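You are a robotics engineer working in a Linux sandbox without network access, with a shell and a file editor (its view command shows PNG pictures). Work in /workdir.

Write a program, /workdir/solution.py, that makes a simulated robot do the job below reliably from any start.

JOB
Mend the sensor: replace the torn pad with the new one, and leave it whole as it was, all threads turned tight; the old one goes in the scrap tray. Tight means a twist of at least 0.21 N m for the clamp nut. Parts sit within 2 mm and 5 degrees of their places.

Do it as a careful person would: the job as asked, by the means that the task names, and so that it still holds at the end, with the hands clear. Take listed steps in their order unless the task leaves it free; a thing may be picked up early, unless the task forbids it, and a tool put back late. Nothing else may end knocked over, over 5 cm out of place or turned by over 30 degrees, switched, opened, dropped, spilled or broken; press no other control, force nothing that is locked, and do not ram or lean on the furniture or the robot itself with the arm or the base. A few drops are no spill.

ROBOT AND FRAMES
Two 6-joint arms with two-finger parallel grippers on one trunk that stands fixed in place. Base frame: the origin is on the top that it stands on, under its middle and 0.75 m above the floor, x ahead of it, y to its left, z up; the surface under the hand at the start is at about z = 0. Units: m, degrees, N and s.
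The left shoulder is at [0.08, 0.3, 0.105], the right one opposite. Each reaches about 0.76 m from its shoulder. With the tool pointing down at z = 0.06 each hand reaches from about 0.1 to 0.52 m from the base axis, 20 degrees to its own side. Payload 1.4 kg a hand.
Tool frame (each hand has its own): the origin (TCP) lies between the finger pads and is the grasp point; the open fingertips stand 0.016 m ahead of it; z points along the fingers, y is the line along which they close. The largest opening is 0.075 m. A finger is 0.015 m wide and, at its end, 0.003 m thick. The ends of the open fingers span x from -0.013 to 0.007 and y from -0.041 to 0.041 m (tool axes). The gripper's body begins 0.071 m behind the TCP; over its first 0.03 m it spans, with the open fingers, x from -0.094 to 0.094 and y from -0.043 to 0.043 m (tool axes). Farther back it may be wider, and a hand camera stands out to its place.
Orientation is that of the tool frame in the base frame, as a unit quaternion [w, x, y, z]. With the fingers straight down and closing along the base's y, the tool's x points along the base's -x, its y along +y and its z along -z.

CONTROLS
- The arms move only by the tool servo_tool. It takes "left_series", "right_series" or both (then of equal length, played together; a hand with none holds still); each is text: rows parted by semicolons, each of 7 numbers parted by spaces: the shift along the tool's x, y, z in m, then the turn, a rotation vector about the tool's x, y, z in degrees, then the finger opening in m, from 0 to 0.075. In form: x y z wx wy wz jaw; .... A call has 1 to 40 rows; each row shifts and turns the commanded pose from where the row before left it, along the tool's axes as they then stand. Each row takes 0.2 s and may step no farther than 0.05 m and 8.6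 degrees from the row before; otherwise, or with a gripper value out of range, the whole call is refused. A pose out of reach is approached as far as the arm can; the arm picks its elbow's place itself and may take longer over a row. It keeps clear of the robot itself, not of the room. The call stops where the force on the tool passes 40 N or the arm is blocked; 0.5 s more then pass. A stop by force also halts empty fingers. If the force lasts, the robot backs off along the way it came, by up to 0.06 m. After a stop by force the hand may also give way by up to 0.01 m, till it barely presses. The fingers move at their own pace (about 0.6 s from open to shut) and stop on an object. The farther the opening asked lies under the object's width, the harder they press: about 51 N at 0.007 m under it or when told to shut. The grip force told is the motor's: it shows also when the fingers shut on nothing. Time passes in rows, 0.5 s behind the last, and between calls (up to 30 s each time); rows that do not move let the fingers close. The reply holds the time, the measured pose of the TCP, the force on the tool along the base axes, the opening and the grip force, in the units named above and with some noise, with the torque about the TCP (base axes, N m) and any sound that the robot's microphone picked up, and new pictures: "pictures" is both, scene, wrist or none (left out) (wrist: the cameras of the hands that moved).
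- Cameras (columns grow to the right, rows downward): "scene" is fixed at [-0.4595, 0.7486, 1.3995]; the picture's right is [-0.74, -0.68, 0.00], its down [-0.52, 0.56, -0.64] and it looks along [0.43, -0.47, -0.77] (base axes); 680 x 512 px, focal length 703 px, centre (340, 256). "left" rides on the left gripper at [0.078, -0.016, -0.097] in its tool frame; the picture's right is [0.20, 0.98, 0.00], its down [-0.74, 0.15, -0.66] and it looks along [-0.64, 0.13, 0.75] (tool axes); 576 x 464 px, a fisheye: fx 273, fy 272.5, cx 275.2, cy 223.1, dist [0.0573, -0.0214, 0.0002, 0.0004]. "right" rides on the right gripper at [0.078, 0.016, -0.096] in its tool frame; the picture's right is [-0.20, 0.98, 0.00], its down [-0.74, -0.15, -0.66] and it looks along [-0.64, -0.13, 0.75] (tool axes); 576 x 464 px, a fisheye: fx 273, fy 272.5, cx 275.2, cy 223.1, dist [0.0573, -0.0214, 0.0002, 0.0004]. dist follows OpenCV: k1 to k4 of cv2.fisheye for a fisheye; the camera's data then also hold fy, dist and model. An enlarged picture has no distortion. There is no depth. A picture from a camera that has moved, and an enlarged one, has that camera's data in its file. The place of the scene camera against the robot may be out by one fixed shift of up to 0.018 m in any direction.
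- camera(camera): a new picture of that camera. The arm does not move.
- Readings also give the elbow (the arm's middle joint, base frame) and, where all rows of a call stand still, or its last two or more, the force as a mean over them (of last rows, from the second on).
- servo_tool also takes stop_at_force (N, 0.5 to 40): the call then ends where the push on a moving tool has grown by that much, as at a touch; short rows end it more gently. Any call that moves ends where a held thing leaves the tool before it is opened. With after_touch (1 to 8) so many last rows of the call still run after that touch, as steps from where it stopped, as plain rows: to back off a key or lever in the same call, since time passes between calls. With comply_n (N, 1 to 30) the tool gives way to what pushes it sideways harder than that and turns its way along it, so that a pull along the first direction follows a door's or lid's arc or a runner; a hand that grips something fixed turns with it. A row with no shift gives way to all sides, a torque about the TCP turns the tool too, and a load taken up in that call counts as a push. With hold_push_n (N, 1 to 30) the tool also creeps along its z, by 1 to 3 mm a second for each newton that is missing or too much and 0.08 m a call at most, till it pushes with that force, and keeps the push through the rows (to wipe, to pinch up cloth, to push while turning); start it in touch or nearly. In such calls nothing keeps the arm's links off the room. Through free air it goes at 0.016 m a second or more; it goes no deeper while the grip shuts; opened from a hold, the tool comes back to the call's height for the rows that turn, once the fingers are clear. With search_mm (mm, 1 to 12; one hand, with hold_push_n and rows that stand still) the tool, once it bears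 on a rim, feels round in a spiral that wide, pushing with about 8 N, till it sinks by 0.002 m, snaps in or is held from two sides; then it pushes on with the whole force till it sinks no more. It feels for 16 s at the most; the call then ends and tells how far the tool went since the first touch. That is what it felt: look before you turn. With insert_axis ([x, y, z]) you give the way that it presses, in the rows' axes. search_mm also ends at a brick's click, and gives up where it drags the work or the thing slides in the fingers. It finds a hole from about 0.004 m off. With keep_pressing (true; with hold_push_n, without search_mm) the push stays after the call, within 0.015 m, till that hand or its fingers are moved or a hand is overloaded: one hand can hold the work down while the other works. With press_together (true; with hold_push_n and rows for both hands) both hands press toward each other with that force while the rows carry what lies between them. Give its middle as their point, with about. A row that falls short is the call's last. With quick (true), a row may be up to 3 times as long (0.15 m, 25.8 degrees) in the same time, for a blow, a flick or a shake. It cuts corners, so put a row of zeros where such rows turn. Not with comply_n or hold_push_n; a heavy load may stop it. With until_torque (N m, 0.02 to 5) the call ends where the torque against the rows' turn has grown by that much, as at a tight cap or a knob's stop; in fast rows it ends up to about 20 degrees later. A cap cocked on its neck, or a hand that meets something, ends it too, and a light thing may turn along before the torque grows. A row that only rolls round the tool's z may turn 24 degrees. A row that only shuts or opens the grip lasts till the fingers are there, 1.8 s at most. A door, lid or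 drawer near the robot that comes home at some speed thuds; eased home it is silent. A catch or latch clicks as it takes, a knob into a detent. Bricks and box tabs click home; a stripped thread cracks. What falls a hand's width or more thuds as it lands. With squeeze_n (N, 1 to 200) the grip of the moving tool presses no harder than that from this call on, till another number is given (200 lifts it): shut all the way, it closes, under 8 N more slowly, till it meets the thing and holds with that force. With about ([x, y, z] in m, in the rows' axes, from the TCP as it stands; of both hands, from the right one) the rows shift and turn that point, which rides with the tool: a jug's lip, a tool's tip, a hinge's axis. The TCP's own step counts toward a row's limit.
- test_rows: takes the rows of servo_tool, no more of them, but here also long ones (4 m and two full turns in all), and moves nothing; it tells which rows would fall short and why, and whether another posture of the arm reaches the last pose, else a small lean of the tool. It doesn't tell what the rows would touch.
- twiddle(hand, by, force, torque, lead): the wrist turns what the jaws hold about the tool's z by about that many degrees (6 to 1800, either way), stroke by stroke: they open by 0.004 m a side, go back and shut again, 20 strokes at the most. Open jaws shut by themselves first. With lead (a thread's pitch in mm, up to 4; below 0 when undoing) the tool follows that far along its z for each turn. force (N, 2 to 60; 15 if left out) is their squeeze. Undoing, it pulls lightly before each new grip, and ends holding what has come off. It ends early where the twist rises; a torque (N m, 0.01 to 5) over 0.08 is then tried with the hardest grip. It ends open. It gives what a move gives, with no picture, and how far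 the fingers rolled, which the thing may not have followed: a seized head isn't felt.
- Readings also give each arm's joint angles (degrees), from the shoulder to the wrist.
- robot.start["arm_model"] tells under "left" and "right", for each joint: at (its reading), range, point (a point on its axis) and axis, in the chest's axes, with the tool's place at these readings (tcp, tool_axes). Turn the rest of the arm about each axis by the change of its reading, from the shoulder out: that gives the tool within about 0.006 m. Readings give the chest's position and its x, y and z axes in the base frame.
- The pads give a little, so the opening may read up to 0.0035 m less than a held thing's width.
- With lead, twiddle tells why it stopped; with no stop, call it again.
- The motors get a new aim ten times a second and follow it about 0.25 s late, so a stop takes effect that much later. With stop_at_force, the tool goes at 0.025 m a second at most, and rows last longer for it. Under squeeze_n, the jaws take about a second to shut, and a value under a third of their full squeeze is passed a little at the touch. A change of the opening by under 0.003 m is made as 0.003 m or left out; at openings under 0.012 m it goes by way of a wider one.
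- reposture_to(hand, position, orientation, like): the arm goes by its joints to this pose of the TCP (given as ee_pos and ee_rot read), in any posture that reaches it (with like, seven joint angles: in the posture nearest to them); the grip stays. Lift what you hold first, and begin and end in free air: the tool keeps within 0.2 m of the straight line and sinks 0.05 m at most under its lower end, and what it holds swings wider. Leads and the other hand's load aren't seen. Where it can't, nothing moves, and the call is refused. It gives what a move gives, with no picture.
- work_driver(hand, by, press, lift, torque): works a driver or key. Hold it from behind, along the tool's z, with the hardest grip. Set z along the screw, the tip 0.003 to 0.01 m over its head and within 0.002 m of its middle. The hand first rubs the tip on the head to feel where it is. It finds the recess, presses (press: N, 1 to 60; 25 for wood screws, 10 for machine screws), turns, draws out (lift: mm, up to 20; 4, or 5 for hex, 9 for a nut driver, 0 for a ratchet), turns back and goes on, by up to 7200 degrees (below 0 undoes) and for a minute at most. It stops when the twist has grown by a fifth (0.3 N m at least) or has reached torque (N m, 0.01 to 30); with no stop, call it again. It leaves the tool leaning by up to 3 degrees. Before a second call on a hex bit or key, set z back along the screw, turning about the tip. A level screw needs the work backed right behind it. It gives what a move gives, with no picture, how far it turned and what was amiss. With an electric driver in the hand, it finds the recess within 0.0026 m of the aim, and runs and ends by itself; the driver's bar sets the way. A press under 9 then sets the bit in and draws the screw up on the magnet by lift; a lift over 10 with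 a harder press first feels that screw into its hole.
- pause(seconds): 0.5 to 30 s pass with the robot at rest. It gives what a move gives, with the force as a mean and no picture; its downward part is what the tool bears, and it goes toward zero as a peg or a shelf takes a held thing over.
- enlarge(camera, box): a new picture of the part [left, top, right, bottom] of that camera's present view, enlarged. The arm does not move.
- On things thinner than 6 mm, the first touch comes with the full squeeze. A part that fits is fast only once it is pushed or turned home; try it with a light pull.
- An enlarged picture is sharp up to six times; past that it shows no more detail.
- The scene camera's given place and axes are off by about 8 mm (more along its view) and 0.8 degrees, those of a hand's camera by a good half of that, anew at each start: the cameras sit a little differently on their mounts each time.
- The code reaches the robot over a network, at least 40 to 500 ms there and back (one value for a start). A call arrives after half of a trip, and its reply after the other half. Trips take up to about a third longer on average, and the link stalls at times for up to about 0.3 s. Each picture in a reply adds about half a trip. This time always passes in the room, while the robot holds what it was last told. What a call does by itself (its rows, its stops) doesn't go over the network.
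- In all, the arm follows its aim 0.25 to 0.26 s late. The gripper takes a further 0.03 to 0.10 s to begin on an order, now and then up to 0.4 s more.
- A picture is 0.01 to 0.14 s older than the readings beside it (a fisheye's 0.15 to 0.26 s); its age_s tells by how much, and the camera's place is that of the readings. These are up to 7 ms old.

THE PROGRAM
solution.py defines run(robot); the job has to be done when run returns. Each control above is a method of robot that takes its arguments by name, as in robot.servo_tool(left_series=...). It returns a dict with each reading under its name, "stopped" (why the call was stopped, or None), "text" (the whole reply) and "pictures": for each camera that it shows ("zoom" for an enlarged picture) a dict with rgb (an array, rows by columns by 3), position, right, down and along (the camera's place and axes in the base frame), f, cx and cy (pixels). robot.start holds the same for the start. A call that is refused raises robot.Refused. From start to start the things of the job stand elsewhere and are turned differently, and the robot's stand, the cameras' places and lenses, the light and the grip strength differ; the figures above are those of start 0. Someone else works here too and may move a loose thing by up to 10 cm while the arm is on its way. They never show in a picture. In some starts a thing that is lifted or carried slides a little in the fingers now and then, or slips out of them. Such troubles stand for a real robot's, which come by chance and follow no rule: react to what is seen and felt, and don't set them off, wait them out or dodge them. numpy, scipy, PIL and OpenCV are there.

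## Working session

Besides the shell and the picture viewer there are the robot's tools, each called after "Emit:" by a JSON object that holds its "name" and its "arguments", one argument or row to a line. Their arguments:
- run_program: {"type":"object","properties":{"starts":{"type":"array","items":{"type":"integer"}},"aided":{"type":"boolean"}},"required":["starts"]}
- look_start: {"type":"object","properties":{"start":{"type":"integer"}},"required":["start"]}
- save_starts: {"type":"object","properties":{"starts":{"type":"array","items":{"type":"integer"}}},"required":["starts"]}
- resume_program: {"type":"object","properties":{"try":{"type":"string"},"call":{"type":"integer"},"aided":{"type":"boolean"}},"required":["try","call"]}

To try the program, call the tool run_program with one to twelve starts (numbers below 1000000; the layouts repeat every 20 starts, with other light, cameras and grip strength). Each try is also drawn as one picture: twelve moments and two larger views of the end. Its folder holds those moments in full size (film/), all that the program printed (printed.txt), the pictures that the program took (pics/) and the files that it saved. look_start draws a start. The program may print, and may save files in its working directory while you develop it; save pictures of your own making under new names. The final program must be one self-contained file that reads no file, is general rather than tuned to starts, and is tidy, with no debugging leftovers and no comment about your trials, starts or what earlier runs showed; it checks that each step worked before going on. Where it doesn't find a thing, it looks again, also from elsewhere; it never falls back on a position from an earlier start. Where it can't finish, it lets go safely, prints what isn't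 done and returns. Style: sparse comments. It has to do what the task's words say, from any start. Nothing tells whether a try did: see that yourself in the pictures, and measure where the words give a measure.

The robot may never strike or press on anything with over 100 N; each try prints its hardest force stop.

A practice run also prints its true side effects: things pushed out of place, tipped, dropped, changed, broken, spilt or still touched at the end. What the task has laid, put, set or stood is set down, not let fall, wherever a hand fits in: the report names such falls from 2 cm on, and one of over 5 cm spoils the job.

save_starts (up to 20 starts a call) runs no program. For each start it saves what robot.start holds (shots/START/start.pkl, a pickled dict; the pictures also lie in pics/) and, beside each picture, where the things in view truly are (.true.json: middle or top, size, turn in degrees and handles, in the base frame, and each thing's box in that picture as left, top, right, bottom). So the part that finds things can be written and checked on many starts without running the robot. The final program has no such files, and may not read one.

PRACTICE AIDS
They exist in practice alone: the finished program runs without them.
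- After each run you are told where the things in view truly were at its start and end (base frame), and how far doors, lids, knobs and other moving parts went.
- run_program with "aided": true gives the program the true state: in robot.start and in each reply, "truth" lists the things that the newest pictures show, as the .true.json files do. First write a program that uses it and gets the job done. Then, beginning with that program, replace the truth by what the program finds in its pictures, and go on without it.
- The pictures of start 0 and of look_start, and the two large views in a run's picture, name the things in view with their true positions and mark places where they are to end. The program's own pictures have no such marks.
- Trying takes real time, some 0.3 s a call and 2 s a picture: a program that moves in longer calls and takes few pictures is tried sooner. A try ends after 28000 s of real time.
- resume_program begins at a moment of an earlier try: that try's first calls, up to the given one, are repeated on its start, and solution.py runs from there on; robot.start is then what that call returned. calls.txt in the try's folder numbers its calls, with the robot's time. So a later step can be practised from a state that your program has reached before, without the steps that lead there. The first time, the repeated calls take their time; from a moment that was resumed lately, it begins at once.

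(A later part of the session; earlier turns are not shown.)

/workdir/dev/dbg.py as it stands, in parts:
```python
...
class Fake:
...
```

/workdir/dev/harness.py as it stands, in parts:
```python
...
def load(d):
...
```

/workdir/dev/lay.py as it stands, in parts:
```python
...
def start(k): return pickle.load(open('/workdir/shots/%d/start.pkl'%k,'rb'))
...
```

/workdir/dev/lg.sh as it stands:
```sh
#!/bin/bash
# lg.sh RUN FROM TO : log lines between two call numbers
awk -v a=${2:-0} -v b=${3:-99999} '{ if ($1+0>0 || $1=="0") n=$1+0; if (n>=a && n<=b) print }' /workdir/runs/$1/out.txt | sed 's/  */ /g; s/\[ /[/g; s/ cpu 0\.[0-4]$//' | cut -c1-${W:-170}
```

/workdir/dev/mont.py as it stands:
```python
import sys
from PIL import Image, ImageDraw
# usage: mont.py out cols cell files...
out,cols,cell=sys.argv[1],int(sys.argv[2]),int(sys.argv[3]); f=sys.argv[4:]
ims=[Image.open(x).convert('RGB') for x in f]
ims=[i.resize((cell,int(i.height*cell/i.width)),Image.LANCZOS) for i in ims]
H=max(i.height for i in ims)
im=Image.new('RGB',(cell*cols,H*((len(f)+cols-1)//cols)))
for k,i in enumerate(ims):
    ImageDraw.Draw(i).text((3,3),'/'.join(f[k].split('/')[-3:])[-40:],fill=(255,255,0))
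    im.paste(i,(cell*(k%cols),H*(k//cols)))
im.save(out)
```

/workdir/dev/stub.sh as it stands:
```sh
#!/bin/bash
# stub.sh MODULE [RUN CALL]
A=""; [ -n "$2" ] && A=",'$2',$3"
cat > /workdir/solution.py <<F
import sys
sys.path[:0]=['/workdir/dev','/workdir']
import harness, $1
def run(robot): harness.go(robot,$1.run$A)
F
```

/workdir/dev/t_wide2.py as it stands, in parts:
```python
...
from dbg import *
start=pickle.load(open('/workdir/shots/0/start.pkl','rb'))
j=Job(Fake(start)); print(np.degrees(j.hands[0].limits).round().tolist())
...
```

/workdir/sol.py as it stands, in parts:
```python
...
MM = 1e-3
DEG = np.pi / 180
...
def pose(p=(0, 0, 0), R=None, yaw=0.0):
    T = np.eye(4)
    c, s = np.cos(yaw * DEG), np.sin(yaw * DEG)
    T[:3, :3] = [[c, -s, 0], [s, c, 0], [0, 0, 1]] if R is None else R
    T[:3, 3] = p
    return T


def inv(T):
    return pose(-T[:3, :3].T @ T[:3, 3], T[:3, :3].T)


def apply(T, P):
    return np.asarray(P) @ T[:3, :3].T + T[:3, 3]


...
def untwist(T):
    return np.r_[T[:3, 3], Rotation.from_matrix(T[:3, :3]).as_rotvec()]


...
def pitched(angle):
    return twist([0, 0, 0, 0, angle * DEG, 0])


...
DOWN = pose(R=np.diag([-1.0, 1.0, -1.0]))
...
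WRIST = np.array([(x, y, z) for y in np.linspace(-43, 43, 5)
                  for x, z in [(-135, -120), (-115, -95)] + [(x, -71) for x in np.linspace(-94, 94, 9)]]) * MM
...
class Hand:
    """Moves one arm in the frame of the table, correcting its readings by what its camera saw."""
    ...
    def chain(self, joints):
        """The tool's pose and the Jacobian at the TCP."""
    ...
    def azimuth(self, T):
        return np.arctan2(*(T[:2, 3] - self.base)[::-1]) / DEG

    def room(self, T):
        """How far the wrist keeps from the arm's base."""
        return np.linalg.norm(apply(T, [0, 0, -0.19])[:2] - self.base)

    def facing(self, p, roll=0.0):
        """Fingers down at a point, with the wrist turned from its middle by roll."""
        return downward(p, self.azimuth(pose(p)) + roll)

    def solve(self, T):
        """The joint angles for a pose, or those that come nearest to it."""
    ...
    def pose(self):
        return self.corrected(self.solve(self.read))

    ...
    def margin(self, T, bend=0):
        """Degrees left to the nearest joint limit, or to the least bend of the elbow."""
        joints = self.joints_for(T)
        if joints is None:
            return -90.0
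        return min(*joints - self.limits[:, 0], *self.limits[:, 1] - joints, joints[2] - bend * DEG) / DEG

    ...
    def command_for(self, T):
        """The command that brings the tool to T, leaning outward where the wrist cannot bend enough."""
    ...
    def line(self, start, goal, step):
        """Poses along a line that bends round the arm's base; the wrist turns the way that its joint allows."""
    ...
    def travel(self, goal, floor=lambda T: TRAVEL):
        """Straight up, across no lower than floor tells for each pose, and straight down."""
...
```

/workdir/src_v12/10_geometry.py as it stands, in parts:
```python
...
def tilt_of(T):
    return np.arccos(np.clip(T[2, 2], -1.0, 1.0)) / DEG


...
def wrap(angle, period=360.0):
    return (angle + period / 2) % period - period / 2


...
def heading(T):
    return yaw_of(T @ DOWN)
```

```bash
cd /workdir; W=170 dev/lg.sh 041_start204 410 430 | head -40; python - <<'E'
import sys; sys.path[:0]=['/workdir/dev']
import harness
L=harness.load('/workdir/runs/041_start204')
for i in (419,420,421,422): print(i,L[i][0],[l for l in L[i][2]['text'].split('\n') if not l.startswith(('right','chest'))])
E
grep -E "stopped|MOVED clamp frame" -B3 runs/041_start206/out.txt | cut -c1-250 | head -24
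```

```text
 410 820.4 see l new pad 50 NONE
 411 820.4 see l new pad 50 NONE
 412 820.4 see l new pad 50 innov [38.7 9.2 -7.8 0.1 -0. 77.8] [190.6 294.1 0.2 y89.2 t0.1]
 413 820.4 see l sensor 6 q 0.97 n 429 innov [-0.3 0.5 0.2 -0. -0.1 -0.1] [229.5 170.1 0.2 y78.6 t0.1]
 414 820.4 see l new pad 8 innov [0.1 0.2 0.2 -1.1 0.5 0.2] [190.5 294.2 0.4 y-90.6 t1.3]
 414 820.4 inspect left new pad -> False 
 414 820.4 fit new pad
 414 820.4 insert new pad (left,right)
 414 820.4 plan new pad (left,right) ([230.0 170.2 43.0 y78.7 t0.0],[230.0 170.2 43.0 y-101.3 t0.0]) -> (left,[193.2 293.9 26.1 y-7.5 t170.8],0.04) 
 414 820.4 take new pad left [193.2 293.9 26.1 y-7.5 t170.8] 0.04
 417 829.8 see l new pad 8 innov [0.3 -2.1 0.5 0.4 -0.6 -0.1] [188.5 293.7 0.9 y-90.8 t0.8]
 419 832.3 see l new pad 8 innov [-0.1 -0.3 -0.3 0.2 -0. 0.1] [188.3 293.8 0.7 y-90.6 t0.6]
Looking again: the left hand met something
 421 836.2 fit new pad
 421 836.2 insert new pad (left,right)
 421 836.2 plan new pad (left,right) ([230.0 170.2 43.0 y78.7 t0.0],[230.0 170.2 43.0 y-101.3 t0.0]) -> (left,[190.8 293.8 26.3 y0.6 t171.4],0.04) 
 421 836.2 take new pad left [190.8 293.8 26.3 y0.6 t171.4] 0.04
 423 839.1 see l new pad 8 innov [-0.2 0.2 0.4 -0.3 0.1 -0. ] [188.3 294.0 1.1 y-90.7 t0.9]
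 425 842.1 see l new pad 8 innov [0.1 -0.4 0.1 0. 0.1 0. ] [188.0 294.0 1.2 y-90.7 t0.9]
Looking again: the left hand met something
 427 845.4 fit new pad
 427 845.4 insert new pad (left,right)
 427 845.4 plan new pad (left,right) ([230.0 170.2 43.0 y78.7 t0.0],[230.0 170.2 43.0 y-101.3 t0.0]) -> (left,[190.6 293.9 26.8 y-2.3 t171.1],0.04) 
 427 845.4 take new pad left [190.6 293.9 26.8 y-2.3 t171.1] 0.04
 429 848.3 see l new pad 8 innov [-0.7 0.8 -0.2 0.3 0. 0. ] [188.9 294.7 1.0 y-90.7 t0.6]
419 enlarge ['3.63 times; it has an f, cx and cy of its own']
420 servo_tool ['clock: 834.2', 'left_ee_pos: [0.1697, 0.2907, 0.0567]', 'left_ee_rot: [-0.117, 0.004, 0.993, 0.018]', 'left_contact_force: [0.2, -1.2, 1.2]', 'left_torque: [0.03, 0.04, -0.02]', 'left_width: 0.057', 'left_grip_force: 0.1', 'left_joint angles: [4.6, -10.6, 0.0, 133.9, 70.2, 91.0, 4.2]', 'left_elbow: [0.032, 0.302, 0.3651]', "left hand out of reach, approached as far as the arm can: row 1 (row 1: the arm would meet the robot's body; short by 0.004 m and 0.0 degrees)", "left joints allow a turn about the tool's z of: [0.0, -100.0]"]
421 servo_tool ['clock: 836.2', 'left_ee_pos: [0.1696, 0.2907, 0.0566]', 'left_ee_rot: [-0.117, 0.004, 0.993, 0.018]', 'left_contact_force: [0.4, 0.5, 1.2]', 'left_torque: [0.1, 0.07, 0.0]', 'left_width: 0.057', 'left_grip_force: 0.1', 'left_joint angles: [4.6, -10.6, 0.0, 133.9, 70.2, 91.0, 4.2]', 'left_elbow: [0.032, 0.302, 0.3651]', "left hand out of reach, approached as far as the arm can: row 5 (row 5: the arm would meet the robot's body; short by 0.004 m and 0.0 degrees)", "left joints allow a turn about the tool's z of: [0.0, -100.0]"]
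422 servo_tool ['clock: 839.1', 'left_ee_pos: [0.1725, 0.2914, 0.0993]', 'left_ee_rot: [-0.124, 0.002, 0.992, 0.018]', 'left_contact_force: [-0.8, -0.7, -1.5]', 'left_mean force: [-1.64, -0.21, -1.76]', 'left_torque: [0.0, 0.0, -0.01]', 'left_width: 0.057', 'left_grip_force: 0.1', 'left_joint angles: [4.3, -11.8, 0.0, 125.2, 80.9, 91.1, 4.2]', 'left_elbow: [0.026, 0.3029, 0.3631]', "left joints allow a turn about the tool's z of: [110.0, -100.0]"]
 415  674.3    grip 50.0 at [240.5 -497.3 18.7 y-60.0 t16.2] lag [-0.4 -1.8 -1.2  0.1 -0.6  0.2] w 53.6 F [ 2.8 -4.7  2.6] M [-0.03  0.09 -0.02]
 431  694.7   feel -1 0.035 -> True at [180.1 -284.3 18.3 y-60.3 t15.9] lag [ 3.2 -3.6 -6.1 -0.2 -0.9 -0. ] w 53.6 F [ 2.7 -2.4 13.1] M [-0.26  0.29  0.11]
 431  694.7   release right
 436  700.6   === MOVED clamp frame [170.1 -268.7 0.3 y-60.0 t1.0]
--
 439  702.8  take clamp nut- right [234.6 -197.9 18.7 y-108.2 t179.3] 0.0275
 443  709.1   see r clamp nut- 8 q 0.89 n 148 innov [-2.6  1.8  0.4 -0.2  0.5 -0. ] [234.7 -194.9 0.0 y-59.7 t0.5] cpu 0.1
 445  711.1   see r clamp nut- 8 q 0.78 n 127 innov [-0.3  0.6  0.2 -0.4  0.2  0. ] [235.0 -194.3 0.2 y-59.7 t0.8] cpu 2.2
Looking again: the right arm was stopped: stopped in row 6 (right hand): the force on the tool passed its limit at 48 N (the readings are from after the stop); the commanded pose is now the measured one
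--
 450  725.9  take clamp nut- right [235.2 -194.2 19.2 y43.4 t179.2] 0.0275
 453  732.0   see r clamp nut- 8 q 0.74 n 123 innov [ 2.2  0.1 -1.   2.2  1.2 -0. ] [236.5 -195.6 -0.7 y-59.7 t2.0] cpu 2.3
 455  736.2   see r clamp nut- 8 q 0.75 n 121 innov [-0.3  0.8 -1.4 -0.4 -0.4 -0. ] [237.0 -195.1 -2.1 y-59.7 t1.3] cpu 2.3
Looking again: the right arm was stopped: stopped in row 6 (right hand): the force on the tool passed its limit at 51 N (the readings are from after the stop); the commanded pose is now the measured one
```

```bash
cd /workdir; W=170 dev/lg.sh 041_start206 436 470 | head -30; python - <<'E'
import sys; sys.path[:0]=['/workdir/dev']
import harness
L=harness.load('/workdir/runs/041_start206')
for i in (444,446,447,448,449): print(i,L[i][0],[l for l in L[i][2]['text'].split('\n') if not l.startswith(('left','chest','right_joint','right joints','right_elbow'))])
E
ls runs/041_start206/s04[45]*; python dev/mont.py pics/a.png 4 330 runs/041_start206/s04[45]*.jpg
```

```text
 436 700.6 === MOVED clamp frame [170.1 -268.7 0.3 y-60.0 t1.0]
Looking again: dev: moved
 436 700.6 set_aside clamp nut-
 436 700.6 plan clamp nut- (left,right) -> (right,[234.6 -197.9 18.7 y-108.2 t179.3],0.0275) 
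 436 700.6 find_room right (right) clamp nut-
 439 702.8 plan clamp nut- (left,right) -> (right,[234.6 -197.9 18.7 y-108.2 t179.3],0.0275) 
 439 702.8 take clamp nut- right [234.6 -197.9 18.7 y-108.2 t179.3] 0.0275
 443 709.1 see r clamp nut- 8 q 0.89 n 148 innov [-2.6 1.8 0.4 -0.2 0.5 -0. ] [234.7 -194.9 0.0 y-59.7 t0.5]
 445 711.1 see r clamp nut- 8 q 0.78 n 127 innov [-0.3 0.6 0.2 -0.4 0.2 0. ] [235.0 -194.3 0.2 y-59.7 t0.8] cpu 2.2
Looking again: the right arm was stopped: stopped in row 6 (right hand): the force on the tool passed its limit at 48 N (the readings are from after the stop); the comman
 447 716.7 set_aside clamp nut-
 447 716.7 plan clamp nut- (left,right) -> (right,[235.2 -194.2 19.2 y43.4 t179.2],0.0275) 
 447 716.7 find_room right (right) clamp nut-
 450 725.9 plan clamp nut- (left,right) -> (right,[235.2 -194.2 19.2 y43.4 t179.2],0.0275) 
 450 725.9 take clamp nut- right [235.2 -194.2 19.2 y43.4 t179.2] 0.0275
 453 732.0 see r clamp nut- 8 q 0.74 n 123 innov [2.2 0.1 -1. 2.2 1.2 -0. ] [236.5 -195.6 -0.7 y-59.7 t2.0] cpu 2.3
 455 736.2 see r clamp nut- 8 q 0.75 n 121 innov [-0.3 0.8 -1.4 -0.4 -0.4 -0. ] [237.0 -195.1 -2.1 y-59.7 t1.3] cpu 2.3
Looking again: the right arm was stopped: stopped in row 6 (right hand): the force on the tool passed its limit at 51 N (the readings are from after the stop); the comman
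 456 741.0 set_aside clamp nut-
 456 741.0 plan clamp nut- (left,right) -> (right,[236.9 -195.5 16.9 y90.5 t178.7],0.0275) 
 456 741.0 find_room right (right) clamp nut-
 459 747.5 plan clamp nut- (left,right) -> (right,[236.9 -195.5 16.9 y90.5 t178.7],0.0275) 
 459 747.5 take clamp nut- right [236.9 -195.5 16.9 y90.5 t178.7] 0.0275
 462 752.8 see r clamp nut- 8 q 0.41 n 89 innov [1.5 0.5 1. 1.2 7.4 -0. ] [237.4 -194.3 -0.9 y-59.7 t8.6] cpu 2.4
 464 757.1 see r clamp nut- 8 q 0.92 n 132 innov [-14.8 -0.8 0.3 -3.9 -9.3 -0. ] [229.7 -184.8 1.3 y-59.6 t1.9] cpu 1.4
 466 761.8 settle [228.0 -187.8 21.5 y60.8 t166.9] 0.0008 -> at [224.1 -189.8 26.4 y60.8 t11.9] lag [2. 0.6 2.3 0.8 -0.9 -0.4] w 44.1 F [0.4 -3.5 10.6] M [0.16 0.23 0.12]
 467 762.8 grip 24.0 at [224.4 -188.2 26.6 y60.6 t12.3] lag [1.7 -1. 2. 0.4 -0.8 -0.2] w 26.2 F [0.4 1. 10.3] M [0.02 0. 0.04]
 467 762.8 park right (right)
 467 762.8 set_down right (0.18,-0.0015,0)
444 servo_tool ['clock: 711.1', 'right_ee_pos: [0.221, -0.2034, 0.0374]', 'right_ee_rot: [-0.015, 0.498, 0.867, -0.017]', 'right_contact_force: [0.5, -2.5, 2.8]', 'right_mean force: [0.71, -1.46, 3.1]', 'right_torque: [0.14, 0.09, 0.03]', 'right_width: 0.0528', 'right_grip_force: 48.0']
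446 servo_tool ['clock: 715.7', 'right_ee_pos: [0.2201, -0.2028, 0.0343]', 'right_ee_rot: [-0.024, 0.499, 0.866, -0.018]', 'right_contact_force: [-1.5, -1.6, 3.4]', 'right_torque: [-0.03, -0.14, 0.0]', 'right_width: 0.0532', 'right_grip_force: 48.5', 'stops so far: 1, the hardest at 48 N', 'stopped in row 6 (right hand): the force on the tool passed its limit at 48 N (the readings are from after the stop); the commanded pose is now the measured one']
447 servo_tool ['clock: 716.7', 'right_ee_pos: [0.2188, -0.2041, 0.0357]', 'right_ee_rot: [-0.026, 0.499, 0.866, -0.02]', 'right_contact_force: [-1.7, -0.6, -0.6]', 'right_mean force: [0.13, 0.05, -0.92]', 'right_torque: [0.02, -0.03, 0.01]', 'right_width: 0.0711', 'right_grip_force: 0.0', 'stops so far: 1, the hardest at 48 N']
448 servo_tool ['clock: 720.2', 'right_ee_pos: [0.2202, -0.2033, 0.117]', 'right_ee_rot: [-0.027, 0.498, 0.867, -0.022]', 'right_contact_force: [-0.8, -1.3, -3.0]', 'right_torque: [0.06, -0.03, 0.03]', 'right_width: 0.0711', 'right_grip_force: 0.1', 'stops so far: 1, the hardest at 48 N']
449 servo_tool ['clock: 725.9', 'right_ee_pos: [0.1639, -0.174, 0.161]', 'right_ee_rot: [-0.016, -0.424, 0.906, -0.012]', 'right_contact_force: [-0.3, -1.6, -2.5]', 'right_mean force: [-1.22, -2.14, -2.4]', 'right_torque: [0.02, 0.01, -0.04]', 'right_width: 0.0711', 'right_grip_force: 0.1', 'stops so far: 1, the hardest at 48 N']
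runs/041_start206/s0443.jpg
runs/041_start206/s0445.jpg
runs/041_start206/s0453.jpg
runs/041_start206/s0455.jpg
```

View /workdir/pics/a.png

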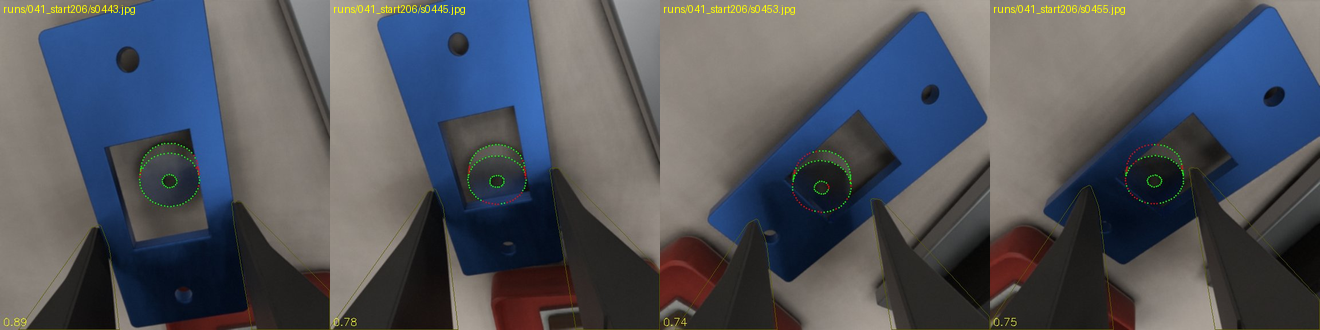

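```bash
cd /workdir; python - <<'E'
import sys; sys.path[:0]=['/workdir/dev']
import harness
L=harness.load('/workdir/runs/041_start206')
for i in range(430,444):
    k,kw,r=L[i]
    if k=='servo_tool': print(i,r['clock'],r['right_ee_pos'],r['right_width'],r['right_grip_force'],r['right_contact_force'],len(kw['right_series'].split(';')),kw['right_series'].split()[-1],[l[:170] for l in r['text'].split('\n') if 'reach' in l])
    else: print(i,k)
E
```

```text
430 693.7 [0.1643, -0.2869, 0.0187] 0.0536 28.4 [0.8, -0.7, 4.0] 2 0.050000 []
431 694.7 [0.1645, -0.2869, 0.0182] 0.0536 28.3 [2.7, -2.4, 13.1] 2 0.050000 []
432 695.9 [0.1635, -0.2853, 0.0186] 0.0536 28.1 [1.7, -3.7, 3.6] 3 0.050000 []
433 697.7 [0.1669, -0.2839, 0.0194] 0.0714 0.1 [2.4, 0.0, 3.2] 1 0.071600 []
434 698.9 [0.1649, -0.2845, 0.0207] 0.0714 0.1 [-0.1, -1.2, -2.4] 8 0.071600 ["right hand out of reach, approached as far as the arm can: row 3 (row 3: the arm would meet the robot's body; short by 0.005 m and 0.0 degrees)"]
435 699.8 [0.1654, -0.2852, 0.0238] 0.0714 0.0 [-0.6, 0.4, -2.3] 13 0.071600 ["right hand out of reach, approached as far as the arm can: row 1 (row 1: the arm would meet the robot's body; short by 0.005 m and 0.0 degrees)"]
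436 700.6 [0.1649, -0.285, 0.0241] 0.0714 0.1 [-0.6, 0.2, -1.9] 14 0.071600 ["right hand out of reach, approached as far as the arm can: row 1 (row 1: the arm would meet the robot's body; short by 0.031 m and 1.0 degrees)"]
437 701.9 [0.165, -0.285, 0.0241] 0.0714 0.1 [0.9, 0.2, -1.8] 13 0.071600 ["right hand out of reach, approached as far as the arm can: row 1 (row 1: the arm would meet the robot's body; short by 0.008 m and 0.0 degrees)"]
438 702.8 [0.165, -0.2851, 0.0241] 0.0714 0.0 [0.1, -0.8, -2.7] 23 0.071600 ["right hand out of reach, approached as far as the arm can: row 1 (row 1: the arm would meet the robot's body; short by 0.032 m and 4.0 degrees)"]
439 camera
440 704.2 [0.1651, -0.2851, 0.0245] 0.0528 48.0 [-2.9, -1.0, 0.3] 13 0.044500 ["right hand out of reach, approached as far as the arm can: row 1 (row 1: the arm would meet the robot's body; short by 0.007 m and 0.0 degrees)"]
441 706.6 [0.2207, -0.2072, 0.114] 0.0528 48.0 [-3.7, -2.0, -4.0] 9 0.044500 []
442 709.1 [0.2222, -0.2063, 0.0609] 0.0528 48.1 [0.0, -0.8, 1.1] 9 0.044500 []
443 enlarge
```

```bash
cd /workdir; cat > dev/body.py <<'E'
import sol, pickle, numpy as np, re
from sol import *
def run(robot):
    H=Hand(robot,'left'); r=np.random.default_rng(0); out=[]
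    H.travel(H.facing((0.3,0.3,0.12)))
    while len(out)<900:
        az=r.uniform(-30,30); p=np.r_[H.base+r.uniform(.085,.17)*np.array([np.cos(az*DEG),np.sin(az*DEG)]),r.uniform(.015,.11)]
        T=pose(p,yaw=r.uniform(0,360))@pitched(r.uniform(-32,32))@DOWN
        if H.margin(T)<3 or H.room(T)<0.13: continue
        path=H.line(H.aim,T,0.04); last=H.command; rows=[]
        try: C=[H.command_for(x) for x in path]
        except Retry: continue
        for c in C:
            x=untwist(inv(last)@c); rows.append(' '.join('%.6f'%v for v in (*x[:3],*x[3:]/DEG,0.06))); last=c
        t=robot._r.test_rows(left_series=';'.join(rows))['text']
        out.append((C,t))
        if len(out)<12: print(len(rows),t[:400])
    pickle.dump((out,H.given_mount),open('/workdir/dev/body.pkl','wb'))
E
dev/stub.sh body; python - <<'E'
import sys,glob,re,collections; sys.path[:0]=['/workdir/dev']
import pickle
for d in sorted(glob.glob('/workdir/runs/03[4-6]*')+glob.glob('/workdir/runs/041*')+glob.glob('/workdir/runs/030*')):
    try: f=open(d+'/log.pkl','rb')
    except: continue
    c=collections.Counter()
    while True:
        try: n,kw,r=pickle.load(f)
        except EOFError: break
        for l in r.get('text','').split('\n'):
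            if 'out of reach' in l: c[re.sub(r'row \d+','',l.split('can:')[1])[:90]]+=1
    if c: print(d[14:],sum(c.values()),list(c)[:2])
E
```

```text
030_start126 4 ["  (: the arm would meet the robot's body; short by 0.008 m and 0.0 degrees)", "  (: the arm would meet the robot's body; short by 0.007 m and 0.0 degrees)"]
035_start129 1 ['  (: the arm is stretched; short by 0.007 m and 1.0 degrees)']
035_start132 1 ["  (: the arm would meet the robot's body; short by 0.005 m and 0.0 degrees)"]
035_start135 4 ["  (: the arm would meet the robot's body; short by 0.005 m and 5.0 degrees)", "  (: the arm would meet the robot's body; short by 0.008 m and 8.0 degrees)"]
041_start201 11 ["  (: the arm would meet the robot's body; short by 0.003 m and 1.0 degrees)", "  (: the arm would meet the robot's body; short by 0.004 m and 0.0 degrees)"]
041_start204 39 ["  (: the arm would meet the robot's body; short by 0.003 m and 0.0 degrees)", "  (: the arm would meet the robot's body; short by 0.008 m and 0.0 degrees)"]
041_start206 8 ["  (: the arm would meet the robot's body; short by 0.005 m and 0.0 degrees)", "  (: the arm would meet the robot's body; short by 0.031 m and 1.0 degrees)"]
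041_start209 15 ["  (: the arm can't take that pose from this posture; short by 0.006 m and 0.0 degrees)", "  (: the arm would meet the robot's body; short by 0.005 m and 1.0 degrees)"]
```

Emit:
{"name": "run_program", "arguments": {
  "starts": [0],
  "aided": true
}}

```text
start 0: the program ran to its end; ended at 112 s after 901 calls; force stops 0; side effects: none; picture: runs/042_start0/film.png
truly, at the start (base frame, m): touch sensor middle [0.192, 0.065, 0.032], turned -124.0 degrees; pad middle [0.277, 0.241, 0.013], turned 3.0 degrees; clamp frame middle [0.192, 0.065, 0.052], turned -124.0 degrees; clamp nut middle [0.218, 0.103, 0.063], turned -124.0 degrees; clamp nut middle [0.166, 0.027, 0.063], turned -124.0 degrees; torn pad middle [0.192, 0.065, 0.052], turned -124.0 degrees; scrap top [0.271, -0.248, 0.004], turned -104.0 degrees; kitting board middle [0.279, 0.354, 0.004], turned -121.0 degrees; scrap tray middle [0.271, -0.248, 0.013], turned -104.0 degrees; small white box middle [0.481, 0.451, 0.034], turned -90.0 degrees; violet test lamp middle [0.436, -0.486, 0.042], turned 142.0 degrees; test lamp switch middle [0.417, -0.511, 0.03], turned to 7.0 degrees (shut -7.0, open 7.0); leaflet middle [0.502, -0.047, 0.133], turned -88.0 degrees; tracker power switch middle [0.445, -0.65, 0.051], turned to -7.0 degrees (shut -7.0, open 7.0); blue marker box middle [0.665, -0.57, 0.034], turned -102.0 degrees; log key middle [0.445, -0.7, 0.048], slid to -0.0 (shut 0.0, open 0.005)
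truly, at the end (base frame, m): touch sensor middle [0.192, 0.065, 0.032], turned -124.0 degrees; pad middle [0.277, 0.241, 0.013], turned 3.0 degrees; clamp frame middle [0.192, 0.065, 0.052], turned -124.0 degrees; clamp nut middle [0.218, 0.103, 0.063], turned -124.0 degrees; clamp nut middle [0.166, 0.027, 0.063], turned -124.0 degrees; torn pad middle [0.192, 0.065, 0.052], turned -124.0 degrees; scrap top [0.271, -0.248, 0.004], turned -104.0 degrees; kitting board middle [0.279, 0.354, 0.004], turned -121.0 degrees; scrap tray middle [0.271, -0.248, 0.013], turned -104.0 degrees; violet test lamp middle [0.436, -0.486, 0.042], turned 142.0 degrees; test lamp switch middle [0.417, -0.511, 0.03], turned to 7.0 degrees (shut -7.0, open 7.0); small white box middle [0.481, 0.451, 0.034], turned -90.0 degrees; leaflet middle [0.502, -0.047, 0.133], turned -88.0 degrees; tracker power switch middle [0.445, -0.65, 0.051], turned to -7.0 degrees (shut -7.0, open 7.0); blue marker box middle [0.665, -0.57, 0.034], turned -102.0 degrees; log key middle [0.445, -0.7, 0.048], slid to -0.0 (shut 0.0, open 0.005)
truly, parts that move: test lamp switch turns from -7 (shut) to 7 (open) degrees: 7 at the start, 7 to 7 on the way, 7 at the end; tracker power switch turns from -7 (shut) to 7 (open) degrees: -7 at the start, -7 to -7 on the way, -7 at the end; log key slides from 0 (shut) to 5 (open) mm: -0 at the start, -0 to -0 on the way, -0 at the end
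```

```bash
cd /workdir; cp dev/sol_v13.py solution.py; cut -c1-330 runs/$(ls runs | tail -1)/out.txt | head -16
```

```text
5 left hand would fall short: row 5 (row 5: the arm would meet the robot's body; short by 0.025 m and 3.0 degrees; no clear posture reaches the last pose from here; it does with the tool turned by [-11.0, 10.0, 4.0] degrees about the base axes)
5 left hand would fall short: row 5 (row 5: the arm would meet the robot's body; short by 0.014 m and 3.0 degrees; no clear posture reaches the last pose from here; it does with the tool turned by [-12.0, 8.0, 3.0] degrees about the base axes)
15 every row is in reach
4 every row is in reach
4 every row is in reach
5 every row is in reach
11 every row is in reach
3 every row is in reach
4 left hand would fall short: row 4 (row 4: the arm would meet the robot's body; short by 0.011 m and 1.0 degrees; no clear posture reaches the last pose from here; it does with the tool turned by [-2.0, 15.0, 0.0] degrees about the base axes)
9 every row is in reach
9 every row is in reach
real 241 s
```

```bash
cd /workdir; cat > dev/t_body.py <<'E'
import sys; sys.path[:0]=['dev','.']
from dbg import *
import pickle,re
out,M=pickle.load(open('dev/body.pkl','rb'))
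st=pickle.load(open('shots/0/start.pkl','rb')); H=Hand(Fake(st),'left')
X=[];Y=[];TT=[]
for C,t in out:
    T=C[-1]; bad='body' in t and 'no clear posture' in t
    if 'short' in t and not bad: continue
    TT.append(inv(pose((*H.base,0),yaw=H.azimuth(H.chain(H.solve(T))[0]@pose((0,0,-.19)))))@T); Y.append(bad)
Y=np.array(Y); TT=np.array(TT); print(len(Y),Y.sum(),len(out), sum('short' in t for _,t in out))
pickle.dump((TT,Y),open('dev/body2.pkl','wb'))
def rep(name,d):
    th=np.sort(d[Y])[::-1]; print(name,'bad max',(th[:4]*1000).round(),'ok lost',[(d[~Y]<=t).mean().round(2) for t in th[:4]])
P=lambda p:np.array([apply(T,np.array(p)*MM) for T in TT])
cam=P([78,-16,-97]); rep('cam',np.hypot(*cam[:,:2].T))
for x in (-94,94): rep('rail%d'%x,np.hypot(*P([x,0,-85])[:,:2].T))
rep('cam+rail',np.min([np.hypot(*P(p)[:,:2].T) for p in ([78,-16,-97],[94,0,-85],[-94,0,-85])],0))
W=np.array([np.hypot(*apply(T,WRIST)[:,:2].T).min() for T in TT]); rep('wrist',W)
for cx in (0,.01,.02):
  for pts in ([[78,-16,-97],[94,0,-85],[-94,0,-85]],[[94,-20,-110],[94,20,-85],[-94,0,-85]],[[100,0,-110],[-94,0,-85]],[[90,-30,-110],[90,30,-80],[-90,0,-85]]):
    rep(str((cx,pts)),np.min([np.hypot(*(P(p)[:,:2]-[cx,0]).T) for p in pts],0))
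import matplotlib; matplotlib.use('Agg'); import matplotlib.pyplot as plt
f,a=plt.subplots(1,3,figsize=(14,4.5))
for ax,p in zip(a,([78,-16,-97],[94,0,-85],[-94,0,-85])):
    q=P(p); ax.scatter(np.hypot(*q[:,:2].T),q[:,2],c=np.where(Y,'r','g'),s=7); ax.set_xlim(0,.2); ax.set_title(str(p))
plt.tight_layout(); plt.savefig('pics/a.png',dpi=80)
E
python dev/t_body.py 2>&1 | tail -22
```

```text
cam bad max [219. 216. 203. 202.] ok lost [np.float64(0.99), np.float64(0.99), np.float64(0.96), np.float64(0.95)]
rail-94 bad max [250. 245. 243. 243.] ok lost [np.float64(0.86), np.float64(0.82), np.float64(0.8), np.float64(0.8)]
rail94 bad max [224. 222. 217. 209.] ok lost [np.float64(0.99), np.float64(0.98), np.float64(0.97), np.float64(0.95)]
cam+rail bad max [155. 147. 140. 139.] ok lost [np.float64(0.85), np.float64(0.75), np.float64(0.67), np.float64(0.66)]
wrist bad max [110.  93.  87.  84.] ok lost [np.float64(0.87), np.float64(0.63), np.float64(0.53), np.float64(0.47)]
(0, [[78, -16, -97], [94, 0, -85], [-94, 0, -85]]) bad max [155. 147. 140. 139.] ok lost [np.float64(0.85), np.float64(0.75), np.float64(0.67), np.float64(0.66)]
(0, [[94, -20, -110], [94, 20, -85], [-94, 0, -85]]) bad max [156. 147. 140. 139.] ok lost [np.float64(0.9), np.float64(0.8), np.float64(0.74), np.float64(0.73)]
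(0, [[100, 0, -110], [-94, 0, -85]]) bad max [169. 147. 140. 139.] ok lost [np.float64(0.92), np.float64(0.67), np.float64(0.6), np.float64(0.59)]
(0, [[90, -30, -110], [90, 30, -80], [-90, 0, -85]]) bad max [145. 140. 139. 137.] ok lost [np.float64(0.86), np.float64(0.81), np.float64(0.8), np.float64(0.78)]
(0.01, [[78, -16, -97], [94, 0, -85], [-94, 0, -85]]) bad max [148. 137. 133. 133.] ok lost [np.float64(0.86), np.float64(0.73), np.float64(0.7), np.float64(0.69)]
(0.01, [[94, -20, -110], [94, 20, -85], [-94, 0, -85]]) bad max [149. 137. 134. 133.] ok lost [np.float64(0.91), np.float64(0.79), np.float64(0.76), np.float64(0.75)]
(0.01, [[100, 0, -110], [-94, 0, -85]]) bad max [159. 137. 134. 133.] ok lost [np.float64(0.9), np.float64(0.65), np.float64(0.62), np.float64(0.61)]
(0.01, [[90, -30, -110], [90, 30, -80], [-90, 0, -85]]) bad max [139. 135. 132. 130.] ok lost [np.float64(0.87), np.float64(0.84), np.float64(0.8), np.float64(0.78)]
(0.02, [[78, -16, -97], [94, 0, -85], [-94, 0, -85]]) bad max [141. 129. 127. 127.] ok lost [np.float64(0.87), np.float64(0.72), np.float64(0.72), np.float64(0.71)]
(0.02, [[94, -20, -110], [94, 20, -85], [-94, 0, -85]]) bad max [143. 129. 127. 127.] ok lost [np.float64(0.92), np.float64(0.78), np.float64(0.77), np.float64(0.76)]
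(0.02, [[100, 0, -110], [-94, 0, -85]]) bad max [150. 129. 129. 127.] ok lost [np.float64(0.88), np.float64(0.64), np.float64(0.64), np.float64(0.63)]
(0.02, [[90, -30, -110], [90, 30, -80], [-90, 0, -85]]) bad max [133. 127. 126. 125.] ok lost [np.float64(0.88), np.float64(0.84), np.float64(0.83), np.float64(0.82)]
Traceback (most recent call last):
  File "/workdir/dev/t_body.py", line 23, in <module>
    import matplotlib; matplotlib.use('Agg'); import matplotlib.pyplot as plt
    ^^^^^^^^^^^^^^^^^
ModuleNotFoundError: No module named 'matplotlib'
```

```bash
cd /workdir; grep -n "def gap_between" -A4 src/10_geometry.py; cat > dev/t_body.py <<'E'
import sys; sys.path[:0]=['dev','.']
from dbg import *
import pickle,re,collections
out,M=pickle.load(open('dev/body.pkl','rb'))
st=pickle.load(open('shots/0/start.pkl','rb')); H=Hand(Fake(st),'left')
R=[]
print(collections.Counter(re.sub(r'[-\d., ]+',' ',t)[:150] for _,t in out).most_common(6))
for C,t in out:
    T=C[-1]; R.append((np.linalg.norm(T[:2,3]-H.base),H.room(T),np.linalg.norm((T@M)[:2,3]-H.base),'short' in t,T[2,3],tilt_of(T@DOWN),wrap(heading(T)-H.azimuth(T))))
R=np.array(R); ok=R[:,1]>.15
for lo in np.arange(.085,.17,.015):
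    m=ok&(R[:,0]>=lo)&(R[:,0]<lo+.015); k=m&(R[:,2]>.076); print('%.3f'%lo,m.sum(),R[m,3].mean().round(2),R[k,3].mean().round(2))
for lo in np.arange(.13,.27,.02):
    m=(R[:,1]>=lo)&(R[:,1]<lo+.02); print('room %.2f'%lo,m.sum(),R[m,3].mean().round(2))
print(R[ok&(R[:,3]>0)&(R[:,0]>.14)]*[1000,1000,1000,1,1000,1,1])
E
python dev/t_body.py 2>&1 | tail -40
```

```text
60:def gap_between(A, B):
61-    """One length for how much two poses differ."""
62-    return np.linalg.norm(difference(A, B) * [1, 1, 0.5, 0.07, 0.07, 0.07])
63-
64-
/workdir/dev/t_body.py:14: RuntimeWarning: Mean of empty slice.
  m=(R[:,1]>=lo)&(R[:,1]<lo+.02); print('room %.2f'%lo,m.sum(),R[m,3].mean().round(2))
numpy/_core/_methods.py:144: RuntimeWarning: invalid value encountered in scalar divide
  ret = ret.dtype.type(ret / rcount)
[('every row is in reach', 797), ("left hand would fall short: row (row : the arm would meet the robot's body; short by m and degrees; no clear posture reaches the last pose from here; ", 96), ("left hand would fall short: row (row : the arm would meet the robot's body; short by m and degrees; no clear posture reaches the last pose from here)", 7)]
0.085 24 0.33 0.1
0.100 34 0.18 0.17
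0.115 71 0.06 0.05
0.130 125 0.02 0.02
0.145 190 0.01 0.01
0.160 151 0.01 0.01
room 0.13 305 0.26
room 0.15 265 0.05
room 0.17 153 0.08
room 0.19 101 0.0
room 0.21 49 0.0
room 0.23 24 0.0
room 0.25 3 0.0
room 0.27 0 nan
[[ 160.65  157.52  155.25    1.     46.8    27.89 -108.15]
 [ 157.33  156.08   76.99    1.     41.8     0.38  -10.96]
 [ 156.63  156.52   80.89    1.     27.13    0.04  -24.72]]
```

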